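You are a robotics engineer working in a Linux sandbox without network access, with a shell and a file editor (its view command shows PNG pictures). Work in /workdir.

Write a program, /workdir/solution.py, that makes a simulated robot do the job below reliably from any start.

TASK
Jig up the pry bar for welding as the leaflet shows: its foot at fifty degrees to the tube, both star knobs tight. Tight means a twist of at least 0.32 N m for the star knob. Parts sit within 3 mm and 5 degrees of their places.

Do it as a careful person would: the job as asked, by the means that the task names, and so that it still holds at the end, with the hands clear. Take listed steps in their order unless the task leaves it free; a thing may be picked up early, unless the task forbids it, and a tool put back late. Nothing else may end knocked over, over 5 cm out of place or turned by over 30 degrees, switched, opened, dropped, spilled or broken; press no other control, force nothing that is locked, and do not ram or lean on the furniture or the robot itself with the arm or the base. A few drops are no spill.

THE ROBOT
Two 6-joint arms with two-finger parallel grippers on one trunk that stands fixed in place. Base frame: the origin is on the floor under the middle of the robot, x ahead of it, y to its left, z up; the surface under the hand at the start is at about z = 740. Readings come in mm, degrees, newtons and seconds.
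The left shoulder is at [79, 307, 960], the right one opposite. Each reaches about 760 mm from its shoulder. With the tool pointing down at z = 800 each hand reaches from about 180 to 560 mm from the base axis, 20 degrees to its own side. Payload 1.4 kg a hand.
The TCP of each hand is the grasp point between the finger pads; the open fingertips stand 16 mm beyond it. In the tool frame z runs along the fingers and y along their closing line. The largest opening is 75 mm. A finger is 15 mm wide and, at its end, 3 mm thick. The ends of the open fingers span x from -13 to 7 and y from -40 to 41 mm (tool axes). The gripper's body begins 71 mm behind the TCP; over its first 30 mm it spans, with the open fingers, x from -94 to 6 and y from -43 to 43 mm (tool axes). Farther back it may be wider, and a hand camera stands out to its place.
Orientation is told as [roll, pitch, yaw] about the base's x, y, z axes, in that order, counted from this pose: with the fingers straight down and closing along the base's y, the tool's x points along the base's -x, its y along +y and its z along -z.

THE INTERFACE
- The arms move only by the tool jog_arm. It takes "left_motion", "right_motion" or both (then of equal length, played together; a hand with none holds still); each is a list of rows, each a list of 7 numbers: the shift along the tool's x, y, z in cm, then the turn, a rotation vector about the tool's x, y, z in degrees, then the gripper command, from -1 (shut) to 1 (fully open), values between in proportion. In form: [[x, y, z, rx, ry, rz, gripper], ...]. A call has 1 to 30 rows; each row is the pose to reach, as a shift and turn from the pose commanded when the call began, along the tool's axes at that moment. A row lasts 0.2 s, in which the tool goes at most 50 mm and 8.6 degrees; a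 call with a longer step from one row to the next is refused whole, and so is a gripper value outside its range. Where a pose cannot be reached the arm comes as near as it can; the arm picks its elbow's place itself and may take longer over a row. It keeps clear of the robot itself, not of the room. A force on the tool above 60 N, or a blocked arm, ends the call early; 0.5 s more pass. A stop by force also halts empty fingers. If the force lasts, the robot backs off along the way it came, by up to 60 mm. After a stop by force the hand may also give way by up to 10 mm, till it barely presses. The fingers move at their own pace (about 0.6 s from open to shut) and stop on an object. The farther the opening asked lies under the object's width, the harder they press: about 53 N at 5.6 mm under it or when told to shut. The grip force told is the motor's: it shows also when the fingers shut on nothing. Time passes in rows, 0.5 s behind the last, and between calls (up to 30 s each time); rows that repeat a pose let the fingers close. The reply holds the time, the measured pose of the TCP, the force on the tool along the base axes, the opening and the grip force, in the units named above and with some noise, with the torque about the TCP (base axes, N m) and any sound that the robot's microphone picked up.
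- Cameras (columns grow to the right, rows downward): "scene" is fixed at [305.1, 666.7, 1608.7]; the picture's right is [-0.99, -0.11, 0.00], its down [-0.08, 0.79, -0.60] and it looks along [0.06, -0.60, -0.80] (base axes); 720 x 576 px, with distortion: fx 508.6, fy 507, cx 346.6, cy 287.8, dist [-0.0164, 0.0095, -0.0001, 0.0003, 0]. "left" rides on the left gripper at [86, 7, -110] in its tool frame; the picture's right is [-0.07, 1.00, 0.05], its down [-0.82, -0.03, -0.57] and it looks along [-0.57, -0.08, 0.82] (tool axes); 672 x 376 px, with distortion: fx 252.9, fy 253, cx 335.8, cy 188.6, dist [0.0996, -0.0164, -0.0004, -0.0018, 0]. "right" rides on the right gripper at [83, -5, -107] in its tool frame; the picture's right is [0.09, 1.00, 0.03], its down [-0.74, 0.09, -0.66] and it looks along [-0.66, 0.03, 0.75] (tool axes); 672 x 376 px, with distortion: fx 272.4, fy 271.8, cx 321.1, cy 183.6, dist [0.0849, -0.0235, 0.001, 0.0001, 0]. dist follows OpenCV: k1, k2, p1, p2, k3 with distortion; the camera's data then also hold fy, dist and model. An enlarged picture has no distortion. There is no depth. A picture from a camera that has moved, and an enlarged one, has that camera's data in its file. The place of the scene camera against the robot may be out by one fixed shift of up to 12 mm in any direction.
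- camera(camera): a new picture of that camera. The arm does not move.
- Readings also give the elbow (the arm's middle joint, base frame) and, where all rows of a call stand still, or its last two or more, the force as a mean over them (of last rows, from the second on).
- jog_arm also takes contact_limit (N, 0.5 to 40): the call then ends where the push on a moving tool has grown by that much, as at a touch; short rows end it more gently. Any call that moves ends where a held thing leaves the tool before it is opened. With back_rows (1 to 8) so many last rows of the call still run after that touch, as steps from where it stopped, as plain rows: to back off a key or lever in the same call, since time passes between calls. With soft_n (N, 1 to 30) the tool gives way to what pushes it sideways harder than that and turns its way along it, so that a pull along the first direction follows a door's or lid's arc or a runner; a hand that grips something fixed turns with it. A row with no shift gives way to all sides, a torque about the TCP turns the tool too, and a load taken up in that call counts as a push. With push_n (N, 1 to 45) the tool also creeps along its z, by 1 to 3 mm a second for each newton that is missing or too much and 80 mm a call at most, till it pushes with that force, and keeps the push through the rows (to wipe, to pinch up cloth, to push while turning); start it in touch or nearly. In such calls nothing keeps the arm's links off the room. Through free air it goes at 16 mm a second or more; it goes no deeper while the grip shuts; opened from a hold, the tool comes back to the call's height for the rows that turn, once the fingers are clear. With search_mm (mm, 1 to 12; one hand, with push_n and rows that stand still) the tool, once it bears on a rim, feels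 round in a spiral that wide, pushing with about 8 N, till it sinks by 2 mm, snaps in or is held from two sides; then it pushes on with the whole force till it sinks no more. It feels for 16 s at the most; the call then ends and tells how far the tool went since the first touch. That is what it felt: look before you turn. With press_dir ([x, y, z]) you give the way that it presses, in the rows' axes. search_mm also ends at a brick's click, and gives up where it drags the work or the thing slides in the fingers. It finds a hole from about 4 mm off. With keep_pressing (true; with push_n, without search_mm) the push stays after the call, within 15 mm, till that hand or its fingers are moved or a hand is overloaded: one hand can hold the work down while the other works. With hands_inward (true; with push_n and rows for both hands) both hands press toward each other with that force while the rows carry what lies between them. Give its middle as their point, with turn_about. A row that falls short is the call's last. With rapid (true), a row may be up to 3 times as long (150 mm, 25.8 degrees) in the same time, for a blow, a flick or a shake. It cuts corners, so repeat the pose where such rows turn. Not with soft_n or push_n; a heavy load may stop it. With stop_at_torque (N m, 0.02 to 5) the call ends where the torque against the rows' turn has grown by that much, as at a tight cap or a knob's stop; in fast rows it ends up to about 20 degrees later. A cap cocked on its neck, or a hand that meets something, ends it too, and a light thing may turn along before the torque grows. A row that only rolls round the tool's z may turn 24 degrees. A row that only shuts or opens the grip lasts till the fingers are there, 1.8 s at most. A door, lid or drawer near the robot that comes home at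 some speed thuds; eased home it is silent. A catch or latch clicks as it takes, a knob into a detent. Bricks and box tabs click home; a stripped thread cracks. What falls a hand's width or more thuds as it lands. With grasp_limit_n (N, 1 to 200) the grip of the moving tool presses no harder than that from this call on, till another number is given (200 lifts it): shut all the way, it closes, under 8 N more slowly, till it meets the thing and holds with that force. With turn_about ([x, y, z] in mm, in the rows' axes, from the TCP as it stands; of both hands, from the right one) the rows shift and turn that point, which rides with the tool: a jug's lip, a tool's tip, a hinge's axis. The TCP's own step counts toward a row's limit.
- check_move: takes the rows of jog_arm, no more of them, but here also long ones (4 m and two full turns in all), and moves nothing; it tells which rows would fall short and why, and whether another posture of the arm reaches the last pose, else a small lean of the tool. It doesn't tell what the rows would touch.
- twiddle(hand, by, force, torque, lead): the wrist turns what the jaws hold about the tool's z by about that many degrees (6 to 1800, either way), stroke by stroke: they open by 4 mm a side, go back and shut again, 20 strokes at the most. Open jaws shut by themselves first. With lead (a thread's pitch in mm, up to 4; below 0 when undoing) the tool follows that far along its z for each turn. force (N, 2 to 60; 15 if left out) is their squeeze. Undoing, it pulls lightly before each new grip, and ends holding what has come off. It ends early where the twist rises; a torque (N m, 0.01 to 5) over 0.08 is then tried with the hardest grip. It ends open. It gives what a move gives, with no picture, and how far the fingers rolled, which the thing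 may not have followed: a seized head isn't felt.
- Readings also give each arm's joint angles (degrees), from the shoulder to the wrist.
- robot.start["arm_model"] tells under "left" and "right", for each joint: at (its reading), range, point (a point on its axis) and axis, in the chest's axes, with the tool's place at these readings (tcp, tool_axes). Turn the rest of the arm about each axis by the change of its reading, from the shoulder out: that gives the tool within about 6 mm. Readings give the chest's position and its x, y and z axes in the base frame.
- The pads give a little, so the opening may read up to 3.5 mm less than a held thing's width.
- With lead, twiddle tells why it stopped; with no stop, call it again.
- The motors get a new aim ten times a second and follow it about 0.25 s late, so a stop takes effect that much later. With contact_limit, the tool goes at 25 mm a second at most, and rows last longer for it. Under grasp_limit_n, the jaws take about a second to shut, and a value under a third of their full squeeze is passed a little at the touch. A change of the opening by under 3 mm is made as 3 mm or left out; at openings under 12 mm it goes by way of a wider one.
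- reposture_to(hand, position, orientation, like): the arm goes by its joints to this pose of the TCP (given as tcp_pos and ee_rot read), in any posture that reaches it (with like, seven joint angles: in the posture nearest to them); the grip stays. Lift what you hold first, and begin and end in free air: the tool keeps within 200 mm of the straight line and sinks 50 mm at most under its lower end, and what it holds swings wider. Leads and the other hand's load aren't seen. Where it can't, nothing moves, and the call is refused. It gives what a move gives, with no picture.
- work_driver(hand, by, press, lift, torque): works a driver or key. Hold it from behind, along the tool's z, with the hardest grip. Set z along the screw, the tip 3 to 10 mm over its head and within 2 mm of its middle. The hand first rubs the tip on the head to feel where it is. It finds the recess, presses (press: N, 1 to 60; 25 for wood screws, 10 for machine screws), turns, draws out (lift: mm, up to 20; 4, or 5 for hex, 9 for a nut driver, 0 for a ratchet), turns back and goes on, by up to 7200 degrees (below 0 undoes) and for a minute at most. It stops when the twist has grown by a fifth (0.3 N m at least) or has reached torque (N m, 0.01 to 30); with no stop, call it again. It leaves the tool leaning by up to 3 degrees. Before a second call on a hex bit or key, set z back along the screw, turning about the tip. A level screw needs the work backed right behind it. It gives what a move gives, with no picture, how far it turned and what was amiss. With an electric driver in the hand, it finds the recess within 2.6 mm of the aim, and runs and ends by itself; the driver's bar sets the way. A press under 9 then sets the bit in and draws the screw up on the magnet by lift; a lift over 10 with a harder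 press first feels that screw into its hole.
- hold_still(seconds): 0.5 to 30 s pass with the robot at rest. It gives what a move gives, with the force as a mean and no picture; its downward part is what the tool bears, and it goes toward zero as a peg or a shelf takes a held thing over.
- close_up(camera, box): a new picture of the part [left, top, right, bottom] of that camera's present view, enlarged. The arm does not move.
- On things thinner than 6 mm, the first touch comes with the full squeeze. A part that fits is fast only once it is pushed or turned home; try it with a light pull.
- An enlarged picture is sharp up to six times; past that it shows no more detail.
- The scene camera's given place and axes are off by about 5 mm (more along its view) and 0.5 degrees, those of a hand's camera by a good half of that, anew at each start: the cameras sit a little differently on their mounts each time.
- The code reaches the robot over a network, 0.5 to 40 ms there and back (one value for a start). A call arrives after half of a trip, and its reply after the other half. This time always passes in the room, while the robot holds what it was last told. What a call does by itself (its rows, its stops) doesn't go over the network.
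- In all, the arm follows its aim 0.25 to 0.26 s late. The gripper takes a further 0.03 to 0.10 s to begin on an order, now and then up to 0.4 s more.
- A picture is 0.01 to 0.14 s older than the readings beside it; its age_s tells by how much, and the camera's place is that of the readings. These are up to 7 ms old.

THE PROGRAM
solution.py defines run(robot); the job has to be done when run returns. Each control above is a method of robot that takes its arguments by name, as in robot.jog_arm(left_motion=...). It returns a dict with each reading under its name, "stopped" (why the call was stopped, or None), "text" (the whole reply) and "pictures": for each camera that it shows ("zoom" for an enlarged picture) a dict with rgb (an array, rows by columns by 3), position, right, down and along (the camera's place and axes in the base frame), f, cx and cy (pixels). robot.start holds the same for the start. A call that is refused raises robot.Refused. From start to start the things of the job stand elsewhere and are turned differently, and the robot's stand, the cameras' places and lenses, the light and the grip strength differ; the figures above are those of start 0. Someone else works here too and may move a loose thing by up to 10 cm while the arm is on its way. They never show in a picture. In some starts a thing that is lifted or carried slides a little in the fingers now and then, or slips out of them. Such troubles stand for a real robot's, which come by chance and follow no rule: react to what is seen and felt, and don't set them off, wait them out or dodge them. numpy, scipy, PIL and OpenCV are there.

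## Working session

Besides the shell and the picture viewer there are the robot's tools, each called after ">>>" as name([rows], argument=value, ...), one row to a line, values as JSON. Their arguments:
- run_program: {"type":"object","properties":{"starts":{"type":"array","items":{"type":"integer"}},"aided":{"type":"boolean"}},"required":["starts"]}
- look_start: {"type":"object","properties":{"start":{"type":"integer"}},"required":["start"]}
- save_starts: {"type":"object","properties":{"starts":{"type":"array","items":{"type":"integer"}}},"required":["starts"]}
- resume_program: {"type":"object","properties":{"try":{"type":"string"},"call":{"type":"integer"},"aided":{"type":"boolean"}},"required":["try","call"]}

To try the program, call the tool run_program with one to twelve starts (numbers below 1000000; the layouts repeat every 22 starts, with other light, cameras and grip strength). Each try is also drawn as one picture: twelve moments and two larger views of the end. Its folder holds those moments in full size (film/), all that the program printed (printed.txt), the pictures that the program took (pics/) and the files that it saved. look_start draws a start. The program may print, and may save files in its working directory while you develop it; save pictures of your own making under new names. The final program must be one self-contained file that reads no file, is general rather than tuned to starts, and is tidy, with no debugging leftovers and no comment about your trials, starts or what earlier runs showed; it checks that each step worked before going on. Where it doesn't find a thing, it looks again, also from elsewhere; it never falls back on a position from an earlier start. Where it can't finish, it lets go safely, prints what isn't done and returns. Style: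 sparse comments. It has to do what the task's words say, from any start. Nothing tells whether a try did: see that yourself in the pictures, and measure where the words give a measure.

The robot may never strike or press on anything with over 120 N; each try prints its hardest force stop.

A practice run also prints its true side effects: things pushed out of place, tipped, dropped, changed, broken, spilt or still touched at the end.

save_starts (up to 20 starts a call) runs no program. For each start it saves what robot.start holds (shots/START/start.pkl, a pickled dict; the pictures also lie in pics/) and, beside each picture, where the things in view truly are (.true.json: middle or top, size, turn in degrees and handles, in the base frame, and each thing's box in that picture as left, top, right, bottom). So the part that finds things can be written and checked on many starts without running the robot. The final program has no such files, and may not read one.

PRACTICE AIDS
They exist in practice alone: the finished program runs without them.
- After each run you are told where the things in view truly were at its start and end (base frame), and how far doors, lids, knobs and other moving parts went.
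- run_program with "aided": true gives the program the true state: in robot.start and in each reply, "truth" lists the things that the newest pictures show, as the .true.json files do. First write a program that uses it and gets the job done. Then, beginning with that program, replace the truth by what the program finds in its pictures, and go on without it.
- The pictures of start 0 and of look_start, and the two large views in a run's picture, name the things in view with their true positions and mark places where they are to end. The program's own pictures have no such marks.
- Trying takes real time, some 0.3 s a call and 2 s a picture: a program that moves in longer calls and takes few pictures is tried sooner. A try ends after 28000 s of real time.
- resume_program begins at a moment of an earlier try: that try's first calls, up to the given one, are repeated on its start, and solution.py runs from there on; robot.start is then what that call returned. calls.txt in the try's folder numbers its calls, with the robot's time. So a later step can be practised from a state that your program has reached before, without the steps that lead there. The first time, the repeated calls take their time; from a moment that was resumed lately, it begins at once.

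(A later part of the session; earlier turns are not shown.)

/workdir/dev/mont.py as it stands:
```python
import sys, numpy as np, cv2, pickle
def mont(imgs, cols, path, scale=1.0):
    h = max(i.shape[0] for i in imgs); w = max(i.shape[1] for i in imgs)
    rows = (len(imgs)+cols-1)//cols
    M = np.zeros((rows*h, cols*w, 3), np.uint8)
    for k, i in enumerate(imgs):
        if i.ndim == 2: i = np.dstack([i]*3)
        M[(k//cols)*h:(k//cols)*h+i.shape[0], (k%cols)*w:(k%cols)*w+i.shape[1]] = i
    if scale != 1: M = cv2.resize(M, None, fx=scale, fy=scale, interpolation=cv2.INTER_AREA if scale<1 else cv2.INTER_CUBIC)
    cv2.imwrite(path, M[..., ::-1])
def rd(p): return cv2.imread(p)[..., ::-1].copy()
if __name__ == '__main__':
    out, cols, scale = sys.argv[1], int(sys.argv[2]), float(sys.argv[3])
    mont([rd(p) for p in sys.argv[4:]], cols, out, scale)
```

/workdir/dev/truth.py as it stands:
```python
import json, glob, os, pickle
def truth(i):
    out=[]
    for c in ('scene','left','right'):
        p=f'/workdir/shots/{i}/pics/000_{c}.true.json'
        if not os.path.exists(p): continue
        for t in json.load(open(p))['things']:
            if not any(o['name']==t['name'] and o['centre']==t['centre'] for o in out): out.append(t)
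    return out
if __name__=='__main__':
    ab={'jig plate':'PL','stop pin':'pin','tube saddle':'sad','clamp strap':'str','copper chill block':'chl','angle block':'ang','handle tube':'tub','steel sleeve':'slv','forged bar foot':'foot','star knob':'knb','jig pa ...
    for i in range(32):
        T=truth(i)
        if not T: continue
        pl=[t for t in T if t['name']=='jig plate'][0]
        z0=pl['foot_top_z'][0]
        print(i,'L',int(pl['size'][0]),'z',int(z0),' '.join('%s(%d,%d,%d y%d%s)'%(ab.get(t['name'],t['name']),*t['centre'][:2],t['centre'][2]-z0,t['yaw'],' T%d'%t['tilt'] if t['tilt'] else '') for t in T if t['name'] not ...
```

View /workdir/pics/m1.png

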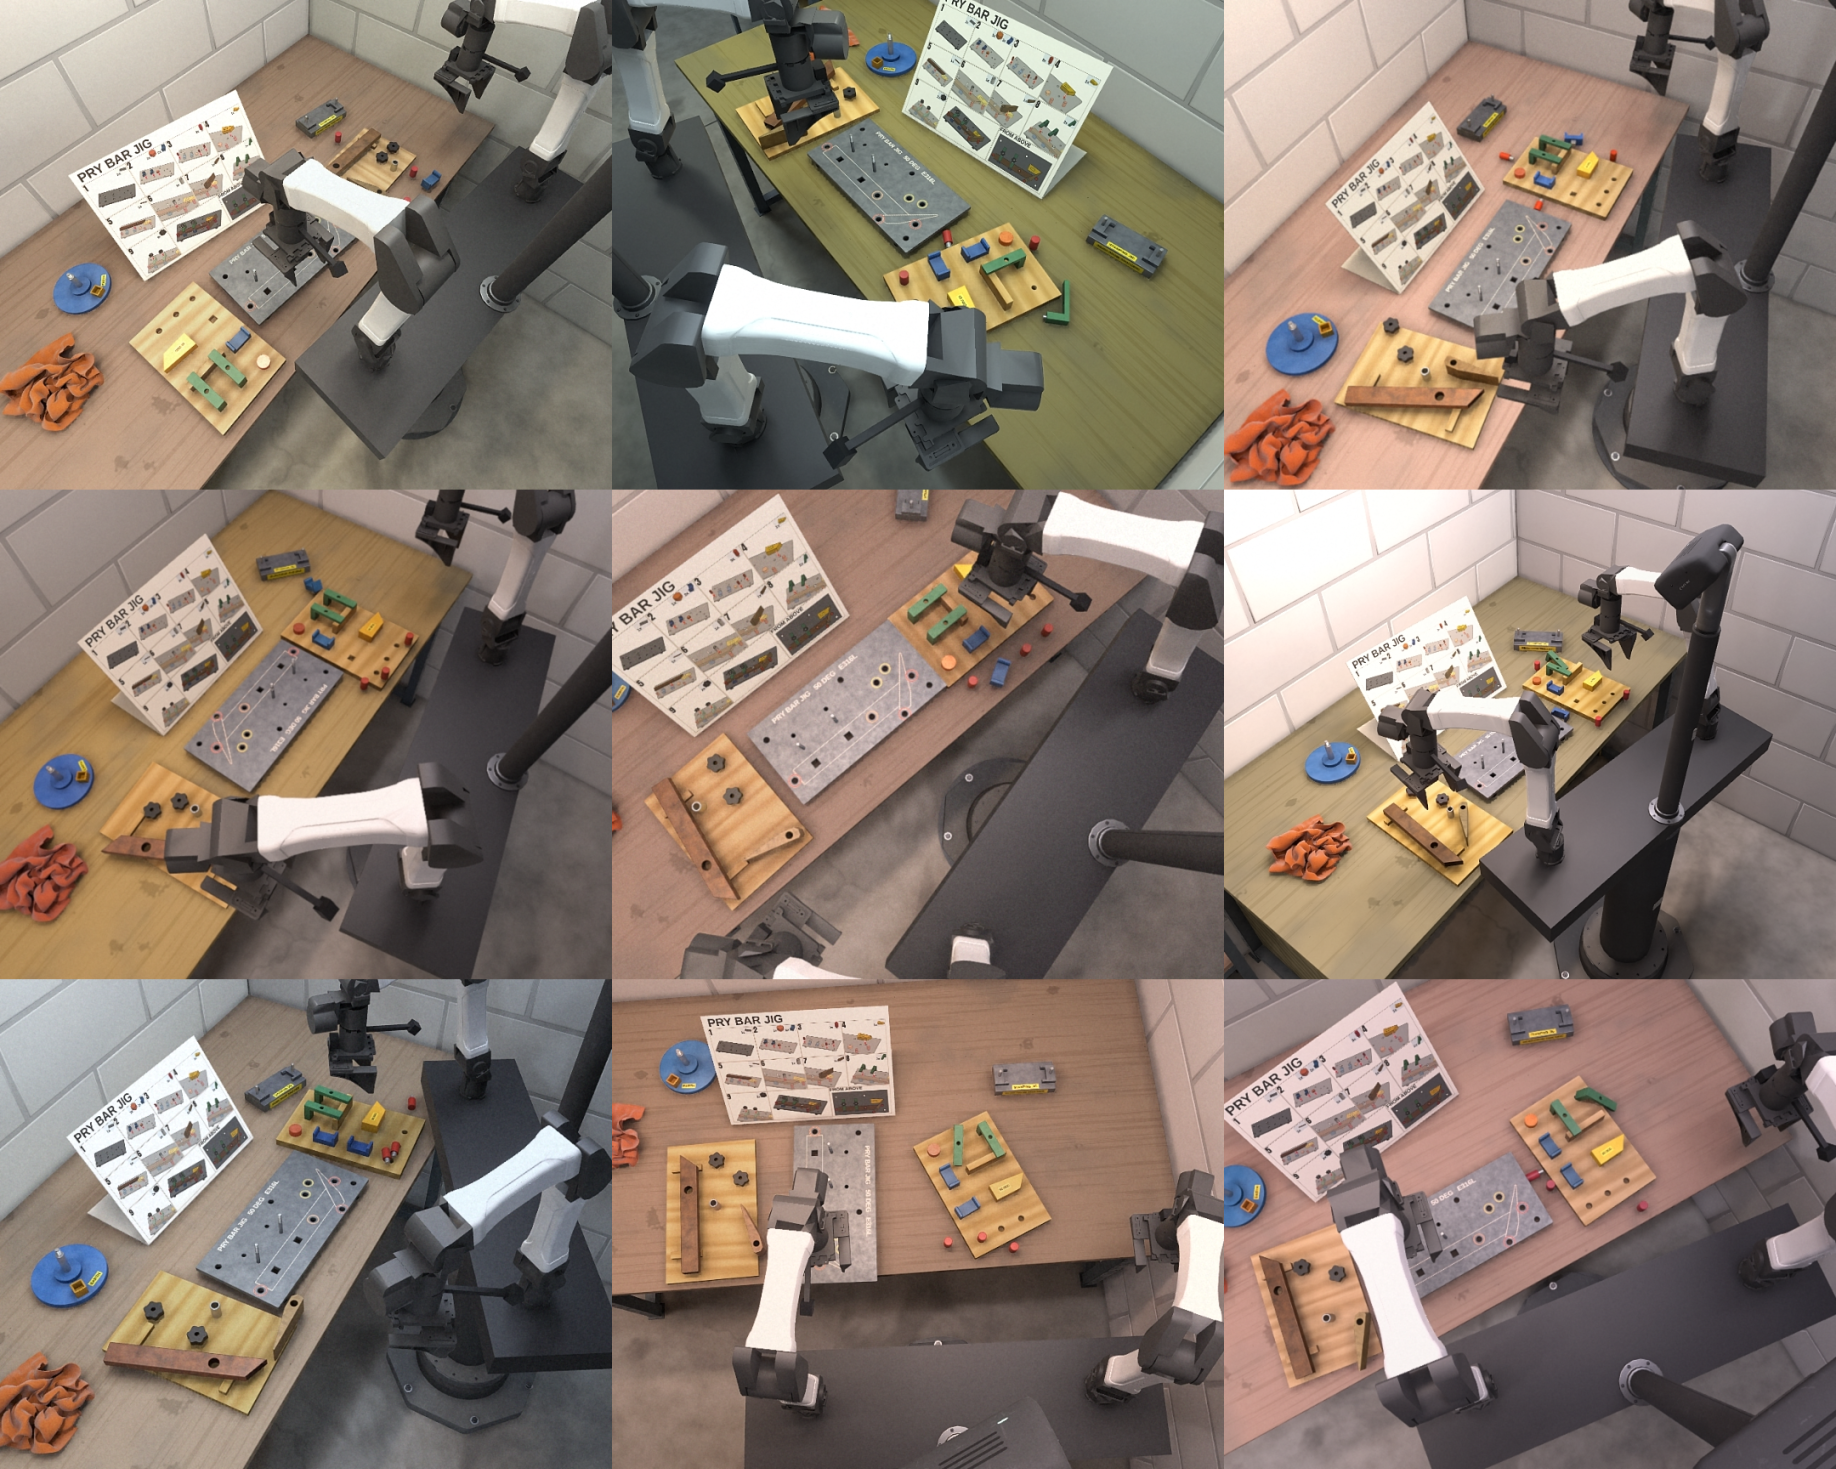

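View /workdir/runs/004_start1/pics/006_zoom.png

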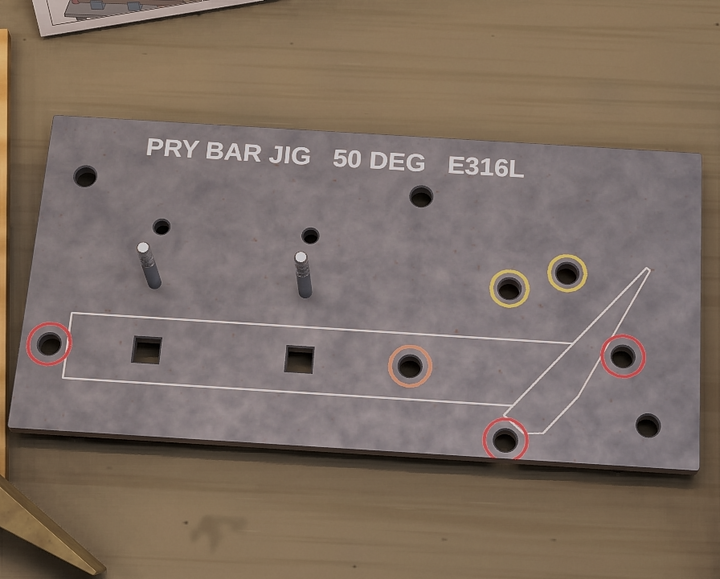

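```bash
cd /workdir
cat > solution.py <<'EOF'
import numpy as np, time, os, sys
def run(robot):
    print(os.getcwd(), os.cpu_count(), sys.version, [m for m in dir(robot) if not m.startswith('_')])
    def show(r, tag, t0):
        print(tag, 'real %.2f' % (time.time()-t0), 't', r.get('time'), r.get('left_tcp_pos'), r.get('left_ee_rot'), r.get('left_force'), r.get('left_width'), r.get('left_gripper_force'), r.get('left_joint angles'), r['stopped'], list(r['pictures']))
    def jog(rows, **k):
        t0 = time.time(); r = robot.jog_arm(left_motion=rows, **k); show(r, str(rows[-1])+str(len(rows)), t0); return r
    r = jog([[0,0,0,0,0,0,1]]); print(r['text'])
    for ax in range(3):
        for sg in (1,1,1,1,1,1,-1,-1,-1,-1,-1,-1,-1,-1):
            row = [0,0,0,0,0,0,1]; row[ax] = 0.1*sg
            jog([row])
    jog([[0,-4*(i+1),0,0,0,0,1] for i in range(5)])
    jog([[0,0,0,0,0,0,1]]*3)
    jog([[-4*(i+1),0,0,0,0,0,1] for i in range(4)])
    jog([[0,0,0,0,0,0,1]]*3)
    jog([[0,0,3*(i+1),0,0,0,1] for i in range(2)])
    jog([[0,0,0,0,0,0,0]])
    jog([[0,0,0,0,0,0,-1]])
    t0 = time.time(); r = robot.camera(camera='left'); show(r, 'cam', t0); print(r['text'], r.keys())
    t0 = time.time(); r = robot.close_up(camera='left', box=[0,0,672,376]); show(r, 'zoom', t0); print(r['text'], {k: (v if k != 'rgb' else v.shape) for k, v in r['pictures']['zoom'].items()})
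    jog([[0,0,0,0,0,0,1]])
    t0 = time.time(); r = robot.close_up(camera='left', box=[200,100,480,300]); show(r, 'zoom', t0); print(r['text'], {k: (v if k != 'rgb' else v.shape) for k, v in r['pictures']['zoom'].items()})
    t0 = time.time(); r = robot.check_move(left_motion=[[-30,0,0,0,0,0,1],[0,0,0,0,0,170,1],[0,0,0,0,80,0,1]]); print(time.time()-t0, r)
    t0 = time.time(); r = robot.reposture_to(hand='left', position=[450,200,900], orientation=[20,-20,30]); show(r, 'rep', t0); print(r['text'])
    jog([[0,0,0,0,0,0,1]]*3)
    t0 = time.time(); r = robot.camera(camera='scene'); show(r, 'cam', t0)
    t0=time.time(); a=np.random.rand(1000,1000); a@a; x=0
    for i in range(3000000): x+=i
    print('cpu', time.time()-t0)
EOF
python3 -c "
import time, numpy as np
t0=time.time(); a=np.random.rand(1000,1000); a@a; x=0
for i in range(3000000): x+=i
print('cpu', time.time()-t0)"
```

```text
cpu 0.24712872505187988
```

>>> run_program(starts=[0], aided=true)

```text
start 0: the program ran to its end; ended at 44 s after 58 calls; force stops 0; side effects: none; picture: runs/005_start0/film.png
truly, at the start (base frame, mm): jig plate middle [490.0, 9.0, 779.0], turned 76.0 degrees; stop pin middle [278.0, -227.0, 766.0], turned 38.0 degrees; stop pin middle [255.0, -164.0, 761.0], turned 89.0 degrees; stop pin middle [352.0, -348.0, 766.0], turned -167.0 degrees; tube saddle middle [217.0, -204.0, 759.0], turned -104.0 degrees; clamp strap middle [459.0, -308.0, 775.0], turned -95.0 degrees; tube saddle middle [436.0, -245.0, 764.0], turned 85.0 degrees; clamp strap middle [454.0, -368.0, 775.0], turned -95.0 degrees; copper chill block middle [510.0, -251.0, 758.0], turned -118.0 degrees; angle block middle [189.0, -394.0, 759.0], turned -65.0 degrees; handle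 tube middle [562.0, 425.0, 775.0], turned 173.0 degrees; steel sleeve middle [521.0, 291.0, 769.0], turned -20.0 degrees; forged bar foot middle [484.0, 381.0, 773.0], turned 160.0 degrees; star knob middle [568.0, 313.0, 763.0], turned 143.0 degrees; star knob middle [658.0, 273.0, 763.0], turned -41.0 degrees; jig parts board middle [389.0, -302.0, 765.0], turned -95.0 degrees
truly, at the end (base frame, mm): jig plate middle [490.0, 9.0, 779.0], turned 76.0 degrees; stop pin middle [255.0, -164.0, 761.0], turned 89.0 degrees; stop pin middle [352.0, -348.0, 766.0], turned -167.0 degrees; clamp strap middle [459.0, -308.0, 775.0], turned -95.0 degrees; tube saddle middle [436.0, -245.0, 764.0], turned 85.0 degrees; clamp strap middle [454.0, -368.0, 775.0], turned -95.0 degrees; copper chill block middle [510.0, -251.0, 758.0], turned -118.0 degrees; handle tube middle [562.0, 425.0, 775.0], turned 173.0 degrees; steel sleeve middle [521.0, 291.0, 769.0], turned -20.0 degrees; forged bar foot middle [484.0, 381.0, 773.0], turned 160.0 degrees; star knob middle [568.0, 313.0, 763.0], turned 143.0 degrees; star knob middle [658.0, 273.0, 763.0], turned -41.0 degrees; jig parts board middle [389.0, -302.0, 765.0], turned -95.0 degrees; bar parts board middle [542.0, 363.0, 753.0], turned -104.0 degrees; stamping jig base middle [630.0, -419.0, 775.0], turned -78.0 degrees; leaflet middle [761.0, -42.0, 882.0], turned -107.0 degrees
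ame': 'tube saddle', 'centre': [436.0, -245.0, 764.0], 'size': [26.0, 52.0, 37.0], 'yaw': 85.0, 'tilt': 0, 'foot_top_z': [746.0, 783.0]}, {'name': 'clamp strap', 'centre': [454.0, -368.0, 775.0], 'size': [21.0, 92.0, 49.0], 'yaw': -95.0, 'tilt': 0, 'foot_top_z': [750.0, 799.0]}, {'name': 'copper chill block', 'centre': [510.0, -251.0, 758.0], 'size': [30.0, 30.0, 25.0], 'yaw': -118.0, 'tilt': 0, 'foot_top_z': [746.0, 771.0]}, {'name': 'angle block', 'centre': [189.0, -394.0, 759.0], 'size': [84.0, 38.0, 36.0], 'yaw': -65.0, 'tilt': 90, 'foot_top_z': [740.0, 778.0]}, {'name': 'handle tube', 'centre': [562.0, 425.0, 775.0], 'size': [278.0, 37.0, 19.0], 'yaw': 173.0, 'tilt': 0, 'foot_top_z': [765.0, 784.0]}, {'name': 'steel sleeve', 'centre': [521.0, 291.0, 769.0], 'size': [19.0, 19.0, 32.0], 'yaw': -20.0, 'tilt': 0, 'foot_top_z': [753.0, 785.0]}, {'name': 'forged bar foot', 'centre': [484.0, 381.0, 773.0], 'size': [118.0, 22.0, 41.0], 'yaw': 160.0, 'tilt': 0, 'foot_top_z': [753.0, 794.0]}, {'name': 'star knob', 'centre': [568.0, 313.0, 763.0], 'size': [36.0, 36.0, 20.0], 'yaw': 143.0, 'tilt': 0, 'foot_top_z': [753.0, 772.0]}, {'name': 'star knob', 'centre': [658.0, 273.0, 763.0], 'size': [36.0, 36.0, 20.0], 'yaw': -41.0, 'tilt': 0, 'foot_top_z': [753.0, 772.0]}, {'name': 'jig parts board', 'centre': [389.0, -302.0, 765.0], 'size': [197.0, 300.0, 50.0], 'yaw': -95.0, 'tilt': 0, 'foot_top_z': [740.0, 790.0]}], 'pictures': {}}
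rep real 0.66 t 42.4 [450.5, 199.1, 900.4] [19.8, -19.7, 29.8] [-4.8, 2.7, -1.1] 74.8 0.0 [20.8, 40.4, 0.0, 68.9, 74.6, 117.4, 55.0] None []
time: 42.4
left_tcp_pos: [450.5, 199.1, 900.4]
left_ee_rot: [19.8, -19.7, 29.8]
left_force: [-4.8, 2.7, -1.1]
left_ft_torque: [-0.09, 0.03, -0.05]
left_width: 74.8
left_gripper_force: 0.0
left_joint angles: [20.8, 40.4, 0.0, 68.9, 74.6, 117.4, 55.0]
left_elbow: [239.0, 232.0, 1161.0]
right_tcp_pos: [365.4, -244.9, 971.7]
right_ee_rot: [0.4, -0.3, 0.2]
right_force: [0.2, -0.1, -0.1]
right_ft_torque: [-0.03, 0.02, -0.03]
right_width: 75.0
right_gripper_force: 0.0
right_joint angles: [8.8, 17.6, 0.0, 86.0, 76.0, 89.7, 8.6]
right_elbow: [158.9, -285.1, 1212.1]
chest position: [-0.2, -0.0, 959.9]
chest axes: [[1.0, 0.0, 0.0], [0.0, 1.0, 0.0], [0.0, 0.0, 1.0]]
[0, 0, 0, 0, 0, 0, 1]3 real 0.96 t 43.6 [450.5, 199.0, 900.4] [19.8, -19.7, 29.8] [-5.1, 2.3, -0.8] 74.8 0.1 [20.8, 40.4, 0.0, 68.9, 74.6, 117.4, 55.0] None []
cam real 0.67 t None None None None None None None None ['scene']
cpu 0.13344621658325195
```

```bash
cd /workdir; d=$(ls -d runs/* | tail -1); cat $d/printed.txt; ls $d $d/pics; head -5 $d/calls.txt
```

```text
/workdir/runs/005_start0 2 3.13.15 (main, Aug  5 2026, 12:25:43) [GCC 15.3.0] ['Refused', 'start']
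[0, 0, 0, 0, 0, 0, 1]1 real 0.50 t 0.8 [292.4, 413.6, 972.4] [0.8, -0.1, 0.4] [0.3, -0.2, -0.2] 75.0 0.2 [-22.0, 5.5, 0.0, 100.6, 73.5, 90.7, -21.6] None []
time: 0.8
left_tcp_pos: [292.4, 413.6, 972.4]
left_ee_rot: [0.8, -0.1, 0.4]
left_force: [0.3, -0.2, -0.2]
left_mean force: [0.06, 0.17, 0.02]
left_ft_torque: [0.01, -0.02, 0.0]
left_width: 75.0
left_gripper_force: 0.2
left_joint angles: [-22.0, 5.5, 0.0, 100.6, 73.5, 90.7, -21.6]
left_elbow: [102.0, 317.0, 1223.1]
right_tcp_pos: [365.4, -244.9, 971.7]
right_ee_rot: [0.4, -0.3, 0.2]
right_force: [-0.7, -1.0, -0.7]
right_mean force: [-0.58, -0.37, -0.38]
right_ft_torque: [0.03, -0.02, 0.01]
right_width: 75.0
right_gripper_force: 0.0
right_joint angles: [8.8, 17.6, 0.0, 86.0, 76.0, 89.7, 8.6]
right_elbow: [158.9, -285.1, 1212.1]
left joints allow a turn about the tool's z of: [100.0, -150.0]
chest position: [-0.2, -0.0, 959.9]
chest axes: [[1.0, 0.0, 0.0], [0.0, 1.0, 0.0], [0.0, 0.0, 1.0]]
[0.1, 0, 0, 0, 0, 0, 1]1 real 0.48 t 1.5 [291.9, 413.5, 972.1] [0.8, -0.1, 0.4] [3.6, 0.5, 1.9] 75.0 0.0 [-22.1, 5.4, 0.0, 100.7, 73.5, 90.7, -21.6] None []
[0.1, 0, 0, 0, 0, 0, 1]1 real 0.50 t 2.2 [291.8, 413.5, 972.0] [0.8, -0.1, 0.4] [2.6, 1.6, 0.9] 75.0 0.1 [-22.1, 5.4, 0.0, 100.7, 73.5, 90.7, -21.6] None []
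[0.1, 0, 0, 0, 0, 0, 1]1 real 0.50 t 3.0 [289.7, 413.5, 971.8] [0.7, 0.0, 0.5] [4.6, 1.6, 2.6] 75.0 0.1 [-22.2, 5.1, 0.0, 101.2, 73.5, 90.7, -21.6] None []
[0.1, 0, 0, 0, 0, 0, 1]1 real 0.46 t 3.7 [289.7, 413.5, 971.8] [0.7, 0.0, 0.5] [3.1, 0.9, 1.2] 75.0 0.1 [-22.2, 5.1, 0.0, 101.2, 73.5, 90.7, -21.6] None []
[0.1, 0, 0, 0, 0, 0, 1]1 real 0.50 t 4.5 [288.0, 413.3, 971.9] [0.7, 0.0, 0.5] [5.5, 1.6, 1.1] 75.0 0.1 [-22.3, 4.7, 0.0, 101.5, 73.5, 90.7, -21.8] None []
[0.1, 0, 0, 0, 0, 0, 1]1 real 0.50 t 5.2 [286.7, 412.9, 971.8] [0.7, 0.1, 0.5] [3.2, 1.4, 1.2] 75.0 0.0 [-22.3, 4.5, 0.0, 101.8, 73.5, 90.7, -21.8] None []
[-0.1, 0, 0, 0, 0, 0, 1]1 real 0.78 t 6.0 [286.7, 412.9, 971.8] [0.7, 0.1, 0.5] [3.5, 1.4, 0.9] 75.0 0.1 [-22.3, 4.5, 0.0, 101.8, 73.5, 90.7, -21.8] None []
[-0.1, 0, 0, 0, 0, 0, 1]1 real 0.50 t 6.7 [287.8, 412.7, 971.7] [0.7, 0.1, 0.4] [-3.3, -0.8, -1.1] 75.0 0.0 [-22.2, 4.6, 0.0, 101.6, 73.5, 90.7, -21.8] None []
[-0.1, 0, 0, 0, 0, 0, 1]1 real 0.49 t 7.4 [288.8, 412.8, 971.5] [0.7, 0.1, 0.3] [-3.5, -1.0, -1.3] 75.0 0.1 [-22.1, 4.8, 0.0, 101.5, 73.5, 90.7, -21.8] None []
[-0.1, 0, 0, 0, 0, 0, 1]1 real 0.52 t 8.2 [289.4, 412.9, 971.7] [0.7, 0.1, 0.3] [-3.7, -0.5, -1.3] 75.0 0.0 [-22.1, 5.0, 0.0, 101.3, 73.5, 90.7, -21.8] None []
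[-0.1, 0, 0, 0, 0, 0, 1]1 real 0.46 t 8.9 [289.9, 412.8, 971.6] [0.7, 0.0, 0.2] [-3.5, -0.4, -1.8] 75.0 0.1 [-22.0, 5.1, 0.0, 101.2, 73.5, 90.7, -21.8] None []
[-0.1, 0, 0, 0, 0, 0, 1]1 real 0.52 t 9.7 [290.8, 413.2, 971.8] [0.7, 0.0, 0.2] [-3.7, 0.2, -2.1] 75.0 0.0 [-22.0, 5.3, 0.0, 101.0, 73.5, 90.7, -21.8] None []
[-0.1, 0, 0, 0, 0, 0, 1]1 real 0.50 t 10.4 [292.1, 413.5, 971.9] [0.8, 0.0, 0.2] [-3.0, 0.0, -2.1] 75.0 0.1 [-22.0, 5.4, 0.0, 100.7, 73.5, 90.7, -21.8] None []
[-0.1, 0, 0, 0, 0, 0, 1]1 real 0.83 t 11.2 [293.2, 413.9, 972.2] [0.8, -0.1, 0.2] [-4.3, -1.0, -1.1] 75.0 0.1 [-22.0, 5.7, 0.0, 100.4, 73.5, 90.7, -21.8] None []
[0, 0.1, 0, 0, 0, 0, 1]1 real 0.48 t 11.9 [293.7, 414.2, 972.4] [0.8, -0.1, 0.2] [-4.6, -1.1, -0.7] 75.0 0.0 [-22.0, 5.7, 0.0, 100.3, 73.5, 90.7, -21.8] None []
[0, 0.1, 0, 0, 0, 0, 1]1 real 0.49 t 12.6 [294.1, 415.2, 972.2] [0.8, -0.2, 0.3] [1.0, 0.7, 1.4] 75.0 0.0 [-22.2, 5.9, 0.0, 100.1, 73.5, 90.7, -21.9] None []
[0, 0.1, 0, 0, 0, 0, 1]1 real 0.51 t 13.4 [293.5, 415.9, 971.9] [0.8, -0.2, 0.5] [0.8, -1.2, 1.6] 75.0 0.0 [-22.3, 5.9, 0.0, 100.2, 73.5, 90.7, -21.9] None []
[0, 0.1, 0, 0, 0, 0, 1]1 real 0.51 t 14.1 [293.3, 417.5, 972.2] [0.8, -0.1, 0.5] [-2.6, -1.4, -1.9] 75.0 0.0 [-22.6, 5.9, 0.0, 100.1, 73.5, 90.7, -22.1] None []
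[0, 0.1, 0, 0, 0, 0, 1]1 real 0.48 t 14.9 [294.0, 417.9, 972.0] [0.8, -0.2, 0.6] [-3.4, -2.1, -2.2] 75.0 0.1 [-22.7, 6.1, 0.0, 99.9, 73.5, 90.7, -22.1] None []
[0, 0.1, 0, 0, 0, 0, 1]1 real 0.47 t 15.6 [294.7, 418.5, 972.2] [0.8, -0.1, 0.6] [-4.5, -0.9, -2.5] 75.0 0.1 [-22.7, 6.3, 0.0, 99.7, 73.5, 90.7, -22.2] None []
[0, -0.1, 0, 0, 0, 0, 1]1 real 0.80 t 16.3 [294.7, 418.5, 972.2] [0.8, -0.1, 0.6] [-2.1, -2.9, -1.9] 75.0 0.0 [-22.7, 6.3, 0.0, 99.7, 73.5, 90.7, -22.2] None []
[0, -0.1, 0, 0, 0, 0, 1]1 real 0.49 t 17.1 [294.8, 418.3, 972.2] [0.8, -0.2, 0.5] [-0.7, -0.8, 0.2] 75.0 0.2 [-22.7, 6.3, 0.0, 99.7, 73.5, 90.7, -22.2] None []
[0, -0.1, 0, 0, 0, 0, 1]1 real 0.50 t 17.8 [294.0, 417.4, 971.6] [0.8, -0.1, 0.4] [3.1, 1.9, 0.6] 75.0 0.1 [-22.5, 6.2, 0.0, 99.9, 73.5, 90.7, -22.1] None []
[0, -0.1, 0, 0, 0, 0, 1]1 real 0.47 t 18.6 [294.8, 416.4, 971.8] [0.8, -0.1, 0.2] [0.7, 1.0, -1.4] 75.0 0.0 [-22.3, 6.2, 0.0, 99.9, 73.5, 90.7, -22.1] None []
[0, -0.1, 0, 0, 0, 0, 1]1 real 0.50 t 19.3 [294.7, 415.8, 972.2] [0.8, -0.2, 0.1] [4.5, 2.7, 1.5] 75.0 0.0 [-22.2, 6.0, 0.0, 99.9, 73.5, 90.7, -22.1] None []
[0, -0.1, 0, 0, 0, 0, 1]1 real 0.50 t 20.1 [294.7, 414.2, 972.3] [0.8, -0.1, 0.1] [-1.8, -0.3, -3.1] 75.0 0.2 [-21.9, 6.0, 0.0, 100.0, 73.6, 90.7, -21.8] None []
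[0, -0.1, 0, 0, 0, 0, 1]1 real 0.47 t 20.8 [295.3, 413.0, 972.3] [0.8, -0.1, 0.1] [1.7, 0.9, 1.5] 75.0 0.0 [-21.6, 6.0, 0.0, 100.1, 73.6, 90.7, -21.6] None []
[0, -0.1, 0, 0, 0, 0, 1]1 real 0.82 t 21.5 [294.5, 412.4, 972.0] [0.8, -0.1, 0.1] [2.4, 2.3, 1.0] 75.0 0.1 [-21.6, 5.9, 0.0, 100.2, 73.6, 90.7, -21.6] None []
[0, 0, 0.1, 0, 0, 0, 1]1 real 0.46 t 22.3 [294.4, 411.7, 971.1] [0.7, 0.0, 0.1] [3.2, 1.2, 1.8] 75.0 0.0 [-21.5, 5.9, 0.0, 100.4, 73.4, 90.7, -21.4] None []
[0, 0, 0.1, 0, 0, 0, 1]1 real 0.44 t 23.0 [293.9, 411.3, 970.0] [0.7, 0.1, 0.1] [3.6, 1.9, 1.2] 75.0 0.0 [-21.5, 5.8, 0.0, 100.7, 73.3, 90.7, -21.4] None []
[0, 0, 0.1, 0, 0, 0, 1]1 real 0.47 t 23.8 [293.3, 411.4, 969.2] [0.7, 0.1, 0.2] [1.4, 0.9, 0.3] 75.0 0.2 [-21.6, 5.8, 0.0, 101.1, 73.1, 90.7, -21.4] None []
[0, 0, 0.1, 0, 0, 0, 1]1 real 0.47 t 24.5 [293.3, 411.4, 968.3] [0.7, 0.1, 0.2] [2.1, 0.5, 1.5] 75.0 0.0 [-21.6, 5.8, 0.0, 101.2, 72.8, 90.7, -21.4] None []
[0, 0, 0.1, 0, 0, 0, 1]1 real 0.46 t 25.2 [293.6, 411.6, 967.8] [0.7, 0.0, 0.2] [2.2, 0.8, 2.4] 75.0 0.1 [-21.6, 5.8, 0.0, 101.3, 72.7, 90.7, -21.4] None []
[0, 0, 0.1, 0, 0, 0, 1]1 real 0.43 t 26.0 [294.2, 411.8, 967.6] [0.7, 0.0, 0.2] [1.1, 0.3, 1.9] 75.0 0.0 [-21.6, 5.8, 0.0, 101.3, 72.6, 90.7, -21.4] None []
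[0, 0, -0.1, 0, 0, 0, 1]1 real 0.75 t 26.7 [294.2, 411.8, 967.6] [0.7, 0.0, 0.2] [0.2, 0.3, 0.5] 75.0 0.1 [-21.6, 5.8, 0.0, 101.3, 72.6, 90.7, -21.4] None []
[0, 0, -0.1, 0, 0, 0, 1]1 real 0.44 t 27.5 [294.3, 411.9, 967.7] [0.8, -0.1, 0.2] [-2.1, -1.0, -1.5] 75.0 0.0 [-21.6, 5.8, 0.0, 101.2, 72.6, 90.7, -21.4] None []
[0, 0, -0.1, 0, 0, 0, 1]1 real 0.48 t 28.2 [295.0, 411.6, 969.4] [0.8, -0.2, 0.2] [-3.1, 0.0, -2.4] 75.0 0.1 [-21.5, 5.8, 0.0, 100.8, 72.9, 90.7, -21.3] None []
[0, 0, -0.1, 0, 0, 0, 1]1 real 0.45 t 29.0 [294.5, 412.1, 969.6] [0.8, -0.1, 0.3] [0.0, 0.0, -2.1] 75.0 0.2 [-21.6, 5.8, 0.0, 100.8, 73.0, 90.7, -21.3] None []
[0, 0, -0.1, 0, 0, 0, 1]1 real 0.44 t 29.7 [294.7, 412.4, 971.0] [0.8, -0.2, 0.3] [-0.6, -0.2, -1.9] 75.0 0.1 [-21.6, 5.8, 0.0, 100.5, 73.2, 90.7, -21.3] None []
[0, 0, -0.1, 0, 0, 0, 1]1 real 0.43 t 30.4 [295.4, 411.7, 972.5] [0.8, -0.2, 0.2] [-0.9, -0.7, -2.5] 75.0 0.1 [-21.5, 5.8, 0.0, 100.2, 73.5, 90.7, -21.3] None []
[0, 0, -0.1, 0, 0, 0, 1]1 real 0.43 t 31.2 [294.5, 411.9, 973.4] [0.8, -0.1, 0.3] [0.3, -0.5, -2.2] 75.0 0.1 [-21.6, 5.8, 0.0, 100.0, 73.8, 90.7, -21.3] None []
[0, 0, -0.1, 0, 0, 0, 1]1 real 0.71 t 31.9 [294.5, 411.9, 973.4] [0.8, -0.1, 0.3] [-0.2, -0.8, -2.4] 75.0 0.1 [-21.6, 5.8, 0.0, 100.0, 73.8, 90.7, -21.3] None []
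[0, -20, 0, 0, 0, 0, 1]5 real 0.97 t 33.5 [296.5, 212.6, 970.9] [0.4, 0.0, 0.1] [-3.3, 1.1, -0.5] 75.0 0.0 [17.5, 4.9, 0.0, 101.5, 73.7, 90.4, 17.5] None []
[0, 0, 0, 0, 0, 0, 1]3 real 0.63 t 34.6 [297.3, 212.0, 971.4] [0.3, -0.1, 0.0] [-4.3, 1.6, -1.5] 75.0 0.1 [17.6, 5.0, 0.0, 101.3, 73.7, 90.3, 17.6] None []
[-16, 0, 0, 0, 0, 0, 1]4 real 0.85 t 36.0 [447.7, 212.9, 973.2] [0.3, -0.5, 0.6] [-0.9, 0.2, 0.7] 75.0 0.0 [11.5, 40.7, 0.0, 50.7, 88.2, 90.4, 12.1] None []
[0, 0, 0, 0, 0, 0, 1]3 real 0.67 t 37.1 [446.8, 213.0, 972.3] [0.4, -0.2, 0.6] [0.5, -1.2, 2.2] 75.0 0.1 [11.5, 40.7, 0.0, 51.0, 88.1, 90.4, 12.1] None []
[0, 0, 6, 0, 0, 0, 1]2 real 0.98 t 38.0 [448.5, 212.5, 913.2] [0.4, -0.3, 0.5] [1.6, 0.3, 1.6] 75.0 0.0 [11.6, 39.6, 0.0, 66.3, 73.9, 90.4, 12.0] None []
[0, 0, 0, 0, 0, 0, 0]1 real 0.58 t 39.0 [448.0, 212.3, 912.4] [0.5, -0.2, 0.4] [-0.3, 0.3, 1.6] 38.1 0.1 [11.6, 39.6, 0.0, 66.5, 73.8, 90.6, 12.1] None []
[0, 0, 0, 0, 0, 0, -1]1 real 0.72 t 40.1 [448.2, 213.0, 912.3] [0.5, -0.2, 0.5] [-5.0, 0.7, -0.5] 0.0 41.3 [11.5, 39.7, 0.0, 66.5, 73.8, 90.5, 12.1] None []
cam real 0.50 t None None None None None None None None ['left']
taken dict_keys(['stopped', 'text', 'taken', 'truth', 'pictures'])
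zoom real 0.38 t None None None None None None None None ['zoom']
1.05 times; it has an f, cx and cy of its own {'position': array([ 361.1,  217.1, 1023.7]), 'right': array([ 0.0627,  0.9973, -0.0382]), 'down': array([ 0.8163, -0.0292,  0.5768]), 'along': array([ 0.5742, -0.0673, -0.816 ]), 'f': 265.9, 'cx': 335.3, 'cy': 189.0, 'age_s': 0.109, 'rgb': (378, 672, 3)}
[0, 0, 0, 0, 0, 0, 1]1 real 0.75 t 41.4 [447.8, 213.2, 910.8] [0.6, -0.3, 0.4] [6.3, -1.4, -0.1] 74.8 0.0 [11.6, 39.4, 0.0, 67.2, 73.2, 90.6, 11.9] None []
zoom real 0.44 t None None None None None None None None ['zoom']
1.92 times; it has an f, cx and cy of its own {'position': array([ 360.2,  217.4, 1021.6]), 'right': array([ 0.0658,  0.9972, -0.0363]), 'down': array([ 0.815 , -0.0327,  0.5785]), 'along': array([ 0.5757, -0.0677, -0.8149]), 'f': 484.9, 'cx': 327.8, 'cy': 167.7, 'age_s': 0.105, 'rgb': (378, 672, 3)}
0.2442312240600586 {'stopped': None, 'text': 'left hand would fall short: row 1, 2, 3 (row 1: joint 4 at its end (1 is at the shoulder); short by 247.0 mm and 0.0 degrees; no clear posture reaches the last pose from here)', 'left hand would fall short': 'row 1, 2, 3 (row 1: joint 4 at its end (1 is at the shoulder); short by 247.0 mm and 0.0 degrees; no clear posture reaches the last pose from here)', 'truth': [{'name': 'jig plate', 'centre': [490.0, 9.0, 779.0], 'size': [375.0, 187.0, 79.0], 'yaw': 76.0, 'tilt': 0, 'foot_top_z': [740.0, 819.0]}, {'name': 'stop pin', 'centre': [278.0, -227.0, 766.0], 'size': [19.0, 19.0, 42.0], 'yaw': 38.0, 'tilt': 0, 'foot_top_z': [745.0, 787.0]}, {'name': 'stop pin', 'centre': [255.0, -164.0, 761.0], 'size': [19.0, 19.0, 42.0], 'yaw': 89.0, 'tilt': 0, 'foot_top_z': [740.0, 782.0]}, {'name': 'stop pin', 'centre': [352.0, -348.0, 766.0], 'size': [19.0, 19.0, 42.0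], 'yaw': -167.0, 'tilt': 0, 'foot_top_z': [745.0, 787.0]}, {'name': 'tube saddle', 'centre': [217.0, -204.0, 759.0], 'size': [26.0, 52.0, 37.0], 'yaw': -104.0, 'tilt': 28, 'foot_top_z': [730.0, 788.0]}, {'name': 'clamp strap', 'centre': [459.0, -308.0, 775.0], 'size': [21.0, 92.0, 49.0], 'yaw': -95.0, 'tilt': 0, 'foot_top_z': [750.0, 799.0]}, {'name': 'tube saddle', 'centre': [436.0, -245.0, 764.0], 'size': [26.0, 52.0, 37.0], 'yaw': 85.0, 'tilt': 0, 'foot_top_z': [746.0, 783.0]}, {'name': 'clamp strap', 'centre': [454.0, -368.0, 775.0], 'size': [21.0, 92.0, 49.0], 'yaw': -95.0, 'tilt': 0, 'foot_top_z': [750.0, 799.0]}, {'name': 'copper chill block', 'centre': [510.0, -251.0, 758.0], 'size': [30.0, 30.0, 25.0], 'yaw': -118.0, 'tilt': 0, 'foot_top_z': [746.0, 771.0]}, {'name': 'angle block', 'centre': [189.0, -394.0, 759.0], 'size': [84.0, 38.0, 36.0], 'yaw': -65.0, 'tilt': 90, 'foot_top_z': [740.0, 778.0]}, {'name': 'handle tube', 'centre': [562.0, 425.0, 775.0], 'size': [278.0, 37.0, 19.0], 'yaw': 173.0, 'tilt': 0, 'foot_top_z': [765.0, 784.0]}, {'name': 'steel sleeve', 'centre': [521.0, 291.0, 769.0], 'size': [19.0, 19.0, 32.0], 'yaw': -20.0, 'tilt': 0, 'foot_top_z': [753.0, 785.0]}, {'name': 'forged bar foot', 'centre': [484.0, 381.0, 773.0], 'size': [118.0, 22.0, 41.0], 'yaw': 160.0, 'tilt': 0, 'foot_top_z': [753.0, 794.0]}, {'name': 'star knob', 'centre': [568.0, 313.0, 763.0], 'size': [36.0, 36.0, 20.0], 'yaw': 143.0, 'tilt': 0, 'foot_top_z': [753.0, 772.0]}, {'name': 'star knob', 'centre': [658.0, 273.0, 763.0], 'size': [36.0, 36.0, 20.0], 'yaw': -41.0, 'tilt': 0, 'foot_top_z': [753.0, 772.0]}, {'name': 'jig parts board', 'centre': [389.0, -302.0, 765.0], 'size': [197.0, 300.0, 50.0], 'yaw': -95.0, 'tilt': 0, 'foot_top_z': [740.0, 790.0]}], 'pictures': {}}
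rep real 0.66 t 42.4 [450.5, 199.1, 900.4] [19.8, -19.7, 29.8] [-4.8, 2.7, -1.1] 74.8 0.0 [20.8, 40.4, 0.0, 68.9, 74.6, 117.4, 55.0] None []
time: 42.4
left_tcp_pos: [450.5, 199.1, 900.4]
left_ee_rot: [19.8, -19.7, 29.8]
left_force: [-4.8, 2.7, -1.1]
left_ft_torque: [-0.09, 0.03, -0.05]
left_width: 74.8
left_gripper_force: 0.0
left_joint angles: [20.8, 40.4, 0.0, 68.9, 74.6, 117.4, 55.0]
left_elbow: [239.0, 232.0, 1161.0]
right_tcp_pos: [365.4, -244.9, 971.7]
right_ee_rot: [0.4, -0.3, 0.2]
right_force: [0.2, -0.1, -0.1]
right_ft_torque: [-0.03, 0.02, -0.03]
right_width: 75.0
right_gripper_force: 0.0
right_joint angles: [8.8, 17.6, 0.0, 86.0, 76.0, 89.7, 8.6]
right_elbow: [158.9, -285.1, 1212.1]
chest position: [-0.2, -0.0, 959.9]
chest axes: [[1.0, 0.0, 0.0], [0.0, 1.0, 0.0], [0.0, 0.0, 1.0]]
[0, 0, 0, 0, 0, 0, 1]3 real 0.96 t 43.6 [450.5, 199.0, 900.4] [19.8, -19.7, 29.8] [-5.1, 2.3, -0.8] 74.8 0.1 [20.8, 40.4, 0.0, 68.9, 74.6, 117.4, 55.0] None []
cam real 0.67 t None None None None None None None None ['scene']
cpu 0.13344621658325195
runs/005_start0:
calls.txt
film
film.png
pics
printed.txt
solution.py

runs/005_start0/pics:
000_left.json
000_left.png
000_right.json
000_right.png
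000_scene.json
000_scene.png
058_left.json
058_left.png
059_zoom.json
059_zoom.png
061_zoom.json
061_zoom.png
066_scene.json
066_scene.png
1 0.8 s jog_arm
2 1.5 s jog_arm
3 2.2 s jog_arm
4 3.0 s jog_arm
5 3.7 s jog_arm
```

```bash
cd /workdir
python3 - <<'EOF'
import sys; sys.path.insert(0,'dev')
from mont import *
import json
from scipy import ndimage as ni
im=rd('runs/004_start1/pics/006_zoom.png').astype(np.float32)
c=np.array([[8,427],[699,470],[702,154],[55,115]],float)
def edge(a,b):
    d=(b-a)/np.linalg.norm(b-a); n=np.array([-d[1],d[0]]); P=[]
    for t in np.linspace(.05,.95,80):
        p=a+(b-a)*t; s=np.arange(-4,4.01,.25); q=p+s[:,None]*n
        v=np.stack([ni.map_coordinates(im[...,k],[q[:,1],q[:,0]],order=1) for k in range(3)],1)
        g=np.linalg.norm(ni.gaussian_filter1d(v,3,axis=0,order=1,mode='nearest'),axis=1); P.append(q[g.argmax()])
    vx,vy,x,y=cv2.fitLine(np.float32(P),cv2.DIST_HUBER,0,.01,.01).ravel()
    return np.cross([x,y,1],[x+vx*100,y+vy*100,1])
L=[edge(c[i],c[(i+1)%4]) for i in range(4)]
C=np.array([np.cross(L[i-1],L[i]) for i in range(4)]); C=C[:,:2]/C[:,2:]; print(C)
M=np.array([[-200,-100],[200,-100],[200,100],[-200,100]],float)
k=4
H=cv2.getPerspectiveTransform(np.float32(C),np.float32(np.c_[(M[:,0]+205)*k,(105-M[:,1])*k]))
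o=cv2.warpPerspective(im,H,(410*k,210*k),flags=cv2.INTER_CUBIC).clip(0,255).astype(np.uint8)
cv2.imwrite('pics/ortho.png',o[...,::-1])
j=json.load(open('runs/004_start1/pics/006_zoom.json'));print(j)
K=np.array([[j['f'],0,j['cx']],[0,j['f'],j['cy']],[0,0,1]])
ok,rv,tv=cv2.solvePnP(np.c_[M*398/400,np.zeros(4)],C,K,None,flags=cv2.SOLVEPNP_IPPE)
R=np.array([j['right'],j['down'],j['along']]).T
print(R@tv.ravel()+j['position'], R@cv2.Rodrigues(rv)[0])
EOF
```

```text
[[  7.09193691 426.86523112]
 [698.7917517  470.26821176]
 [701.1345616  153.46775686]
 [ 53.49265865 115.14752683]]
{'position': [42.8, 51.8, 1878.1], 'right': [0.2446, -0.9696, 0.0], 'down': [-0.8935, -0.2254, -0.3884], 'along': [0.3766, 0.095, -0.9215], 'f': 1997.0, 'cx': 417.5, 'cy': 185.4, 'age_s': 0.026}
[428.02287933 181.44926805 762.70149649] [[ 0.18341599  0.98298675  0.00972539]
 [-0.9829969   0.18346173 -0.0036354 ]
 [-0.00536104 -0.00889447  0.99995448]]
```

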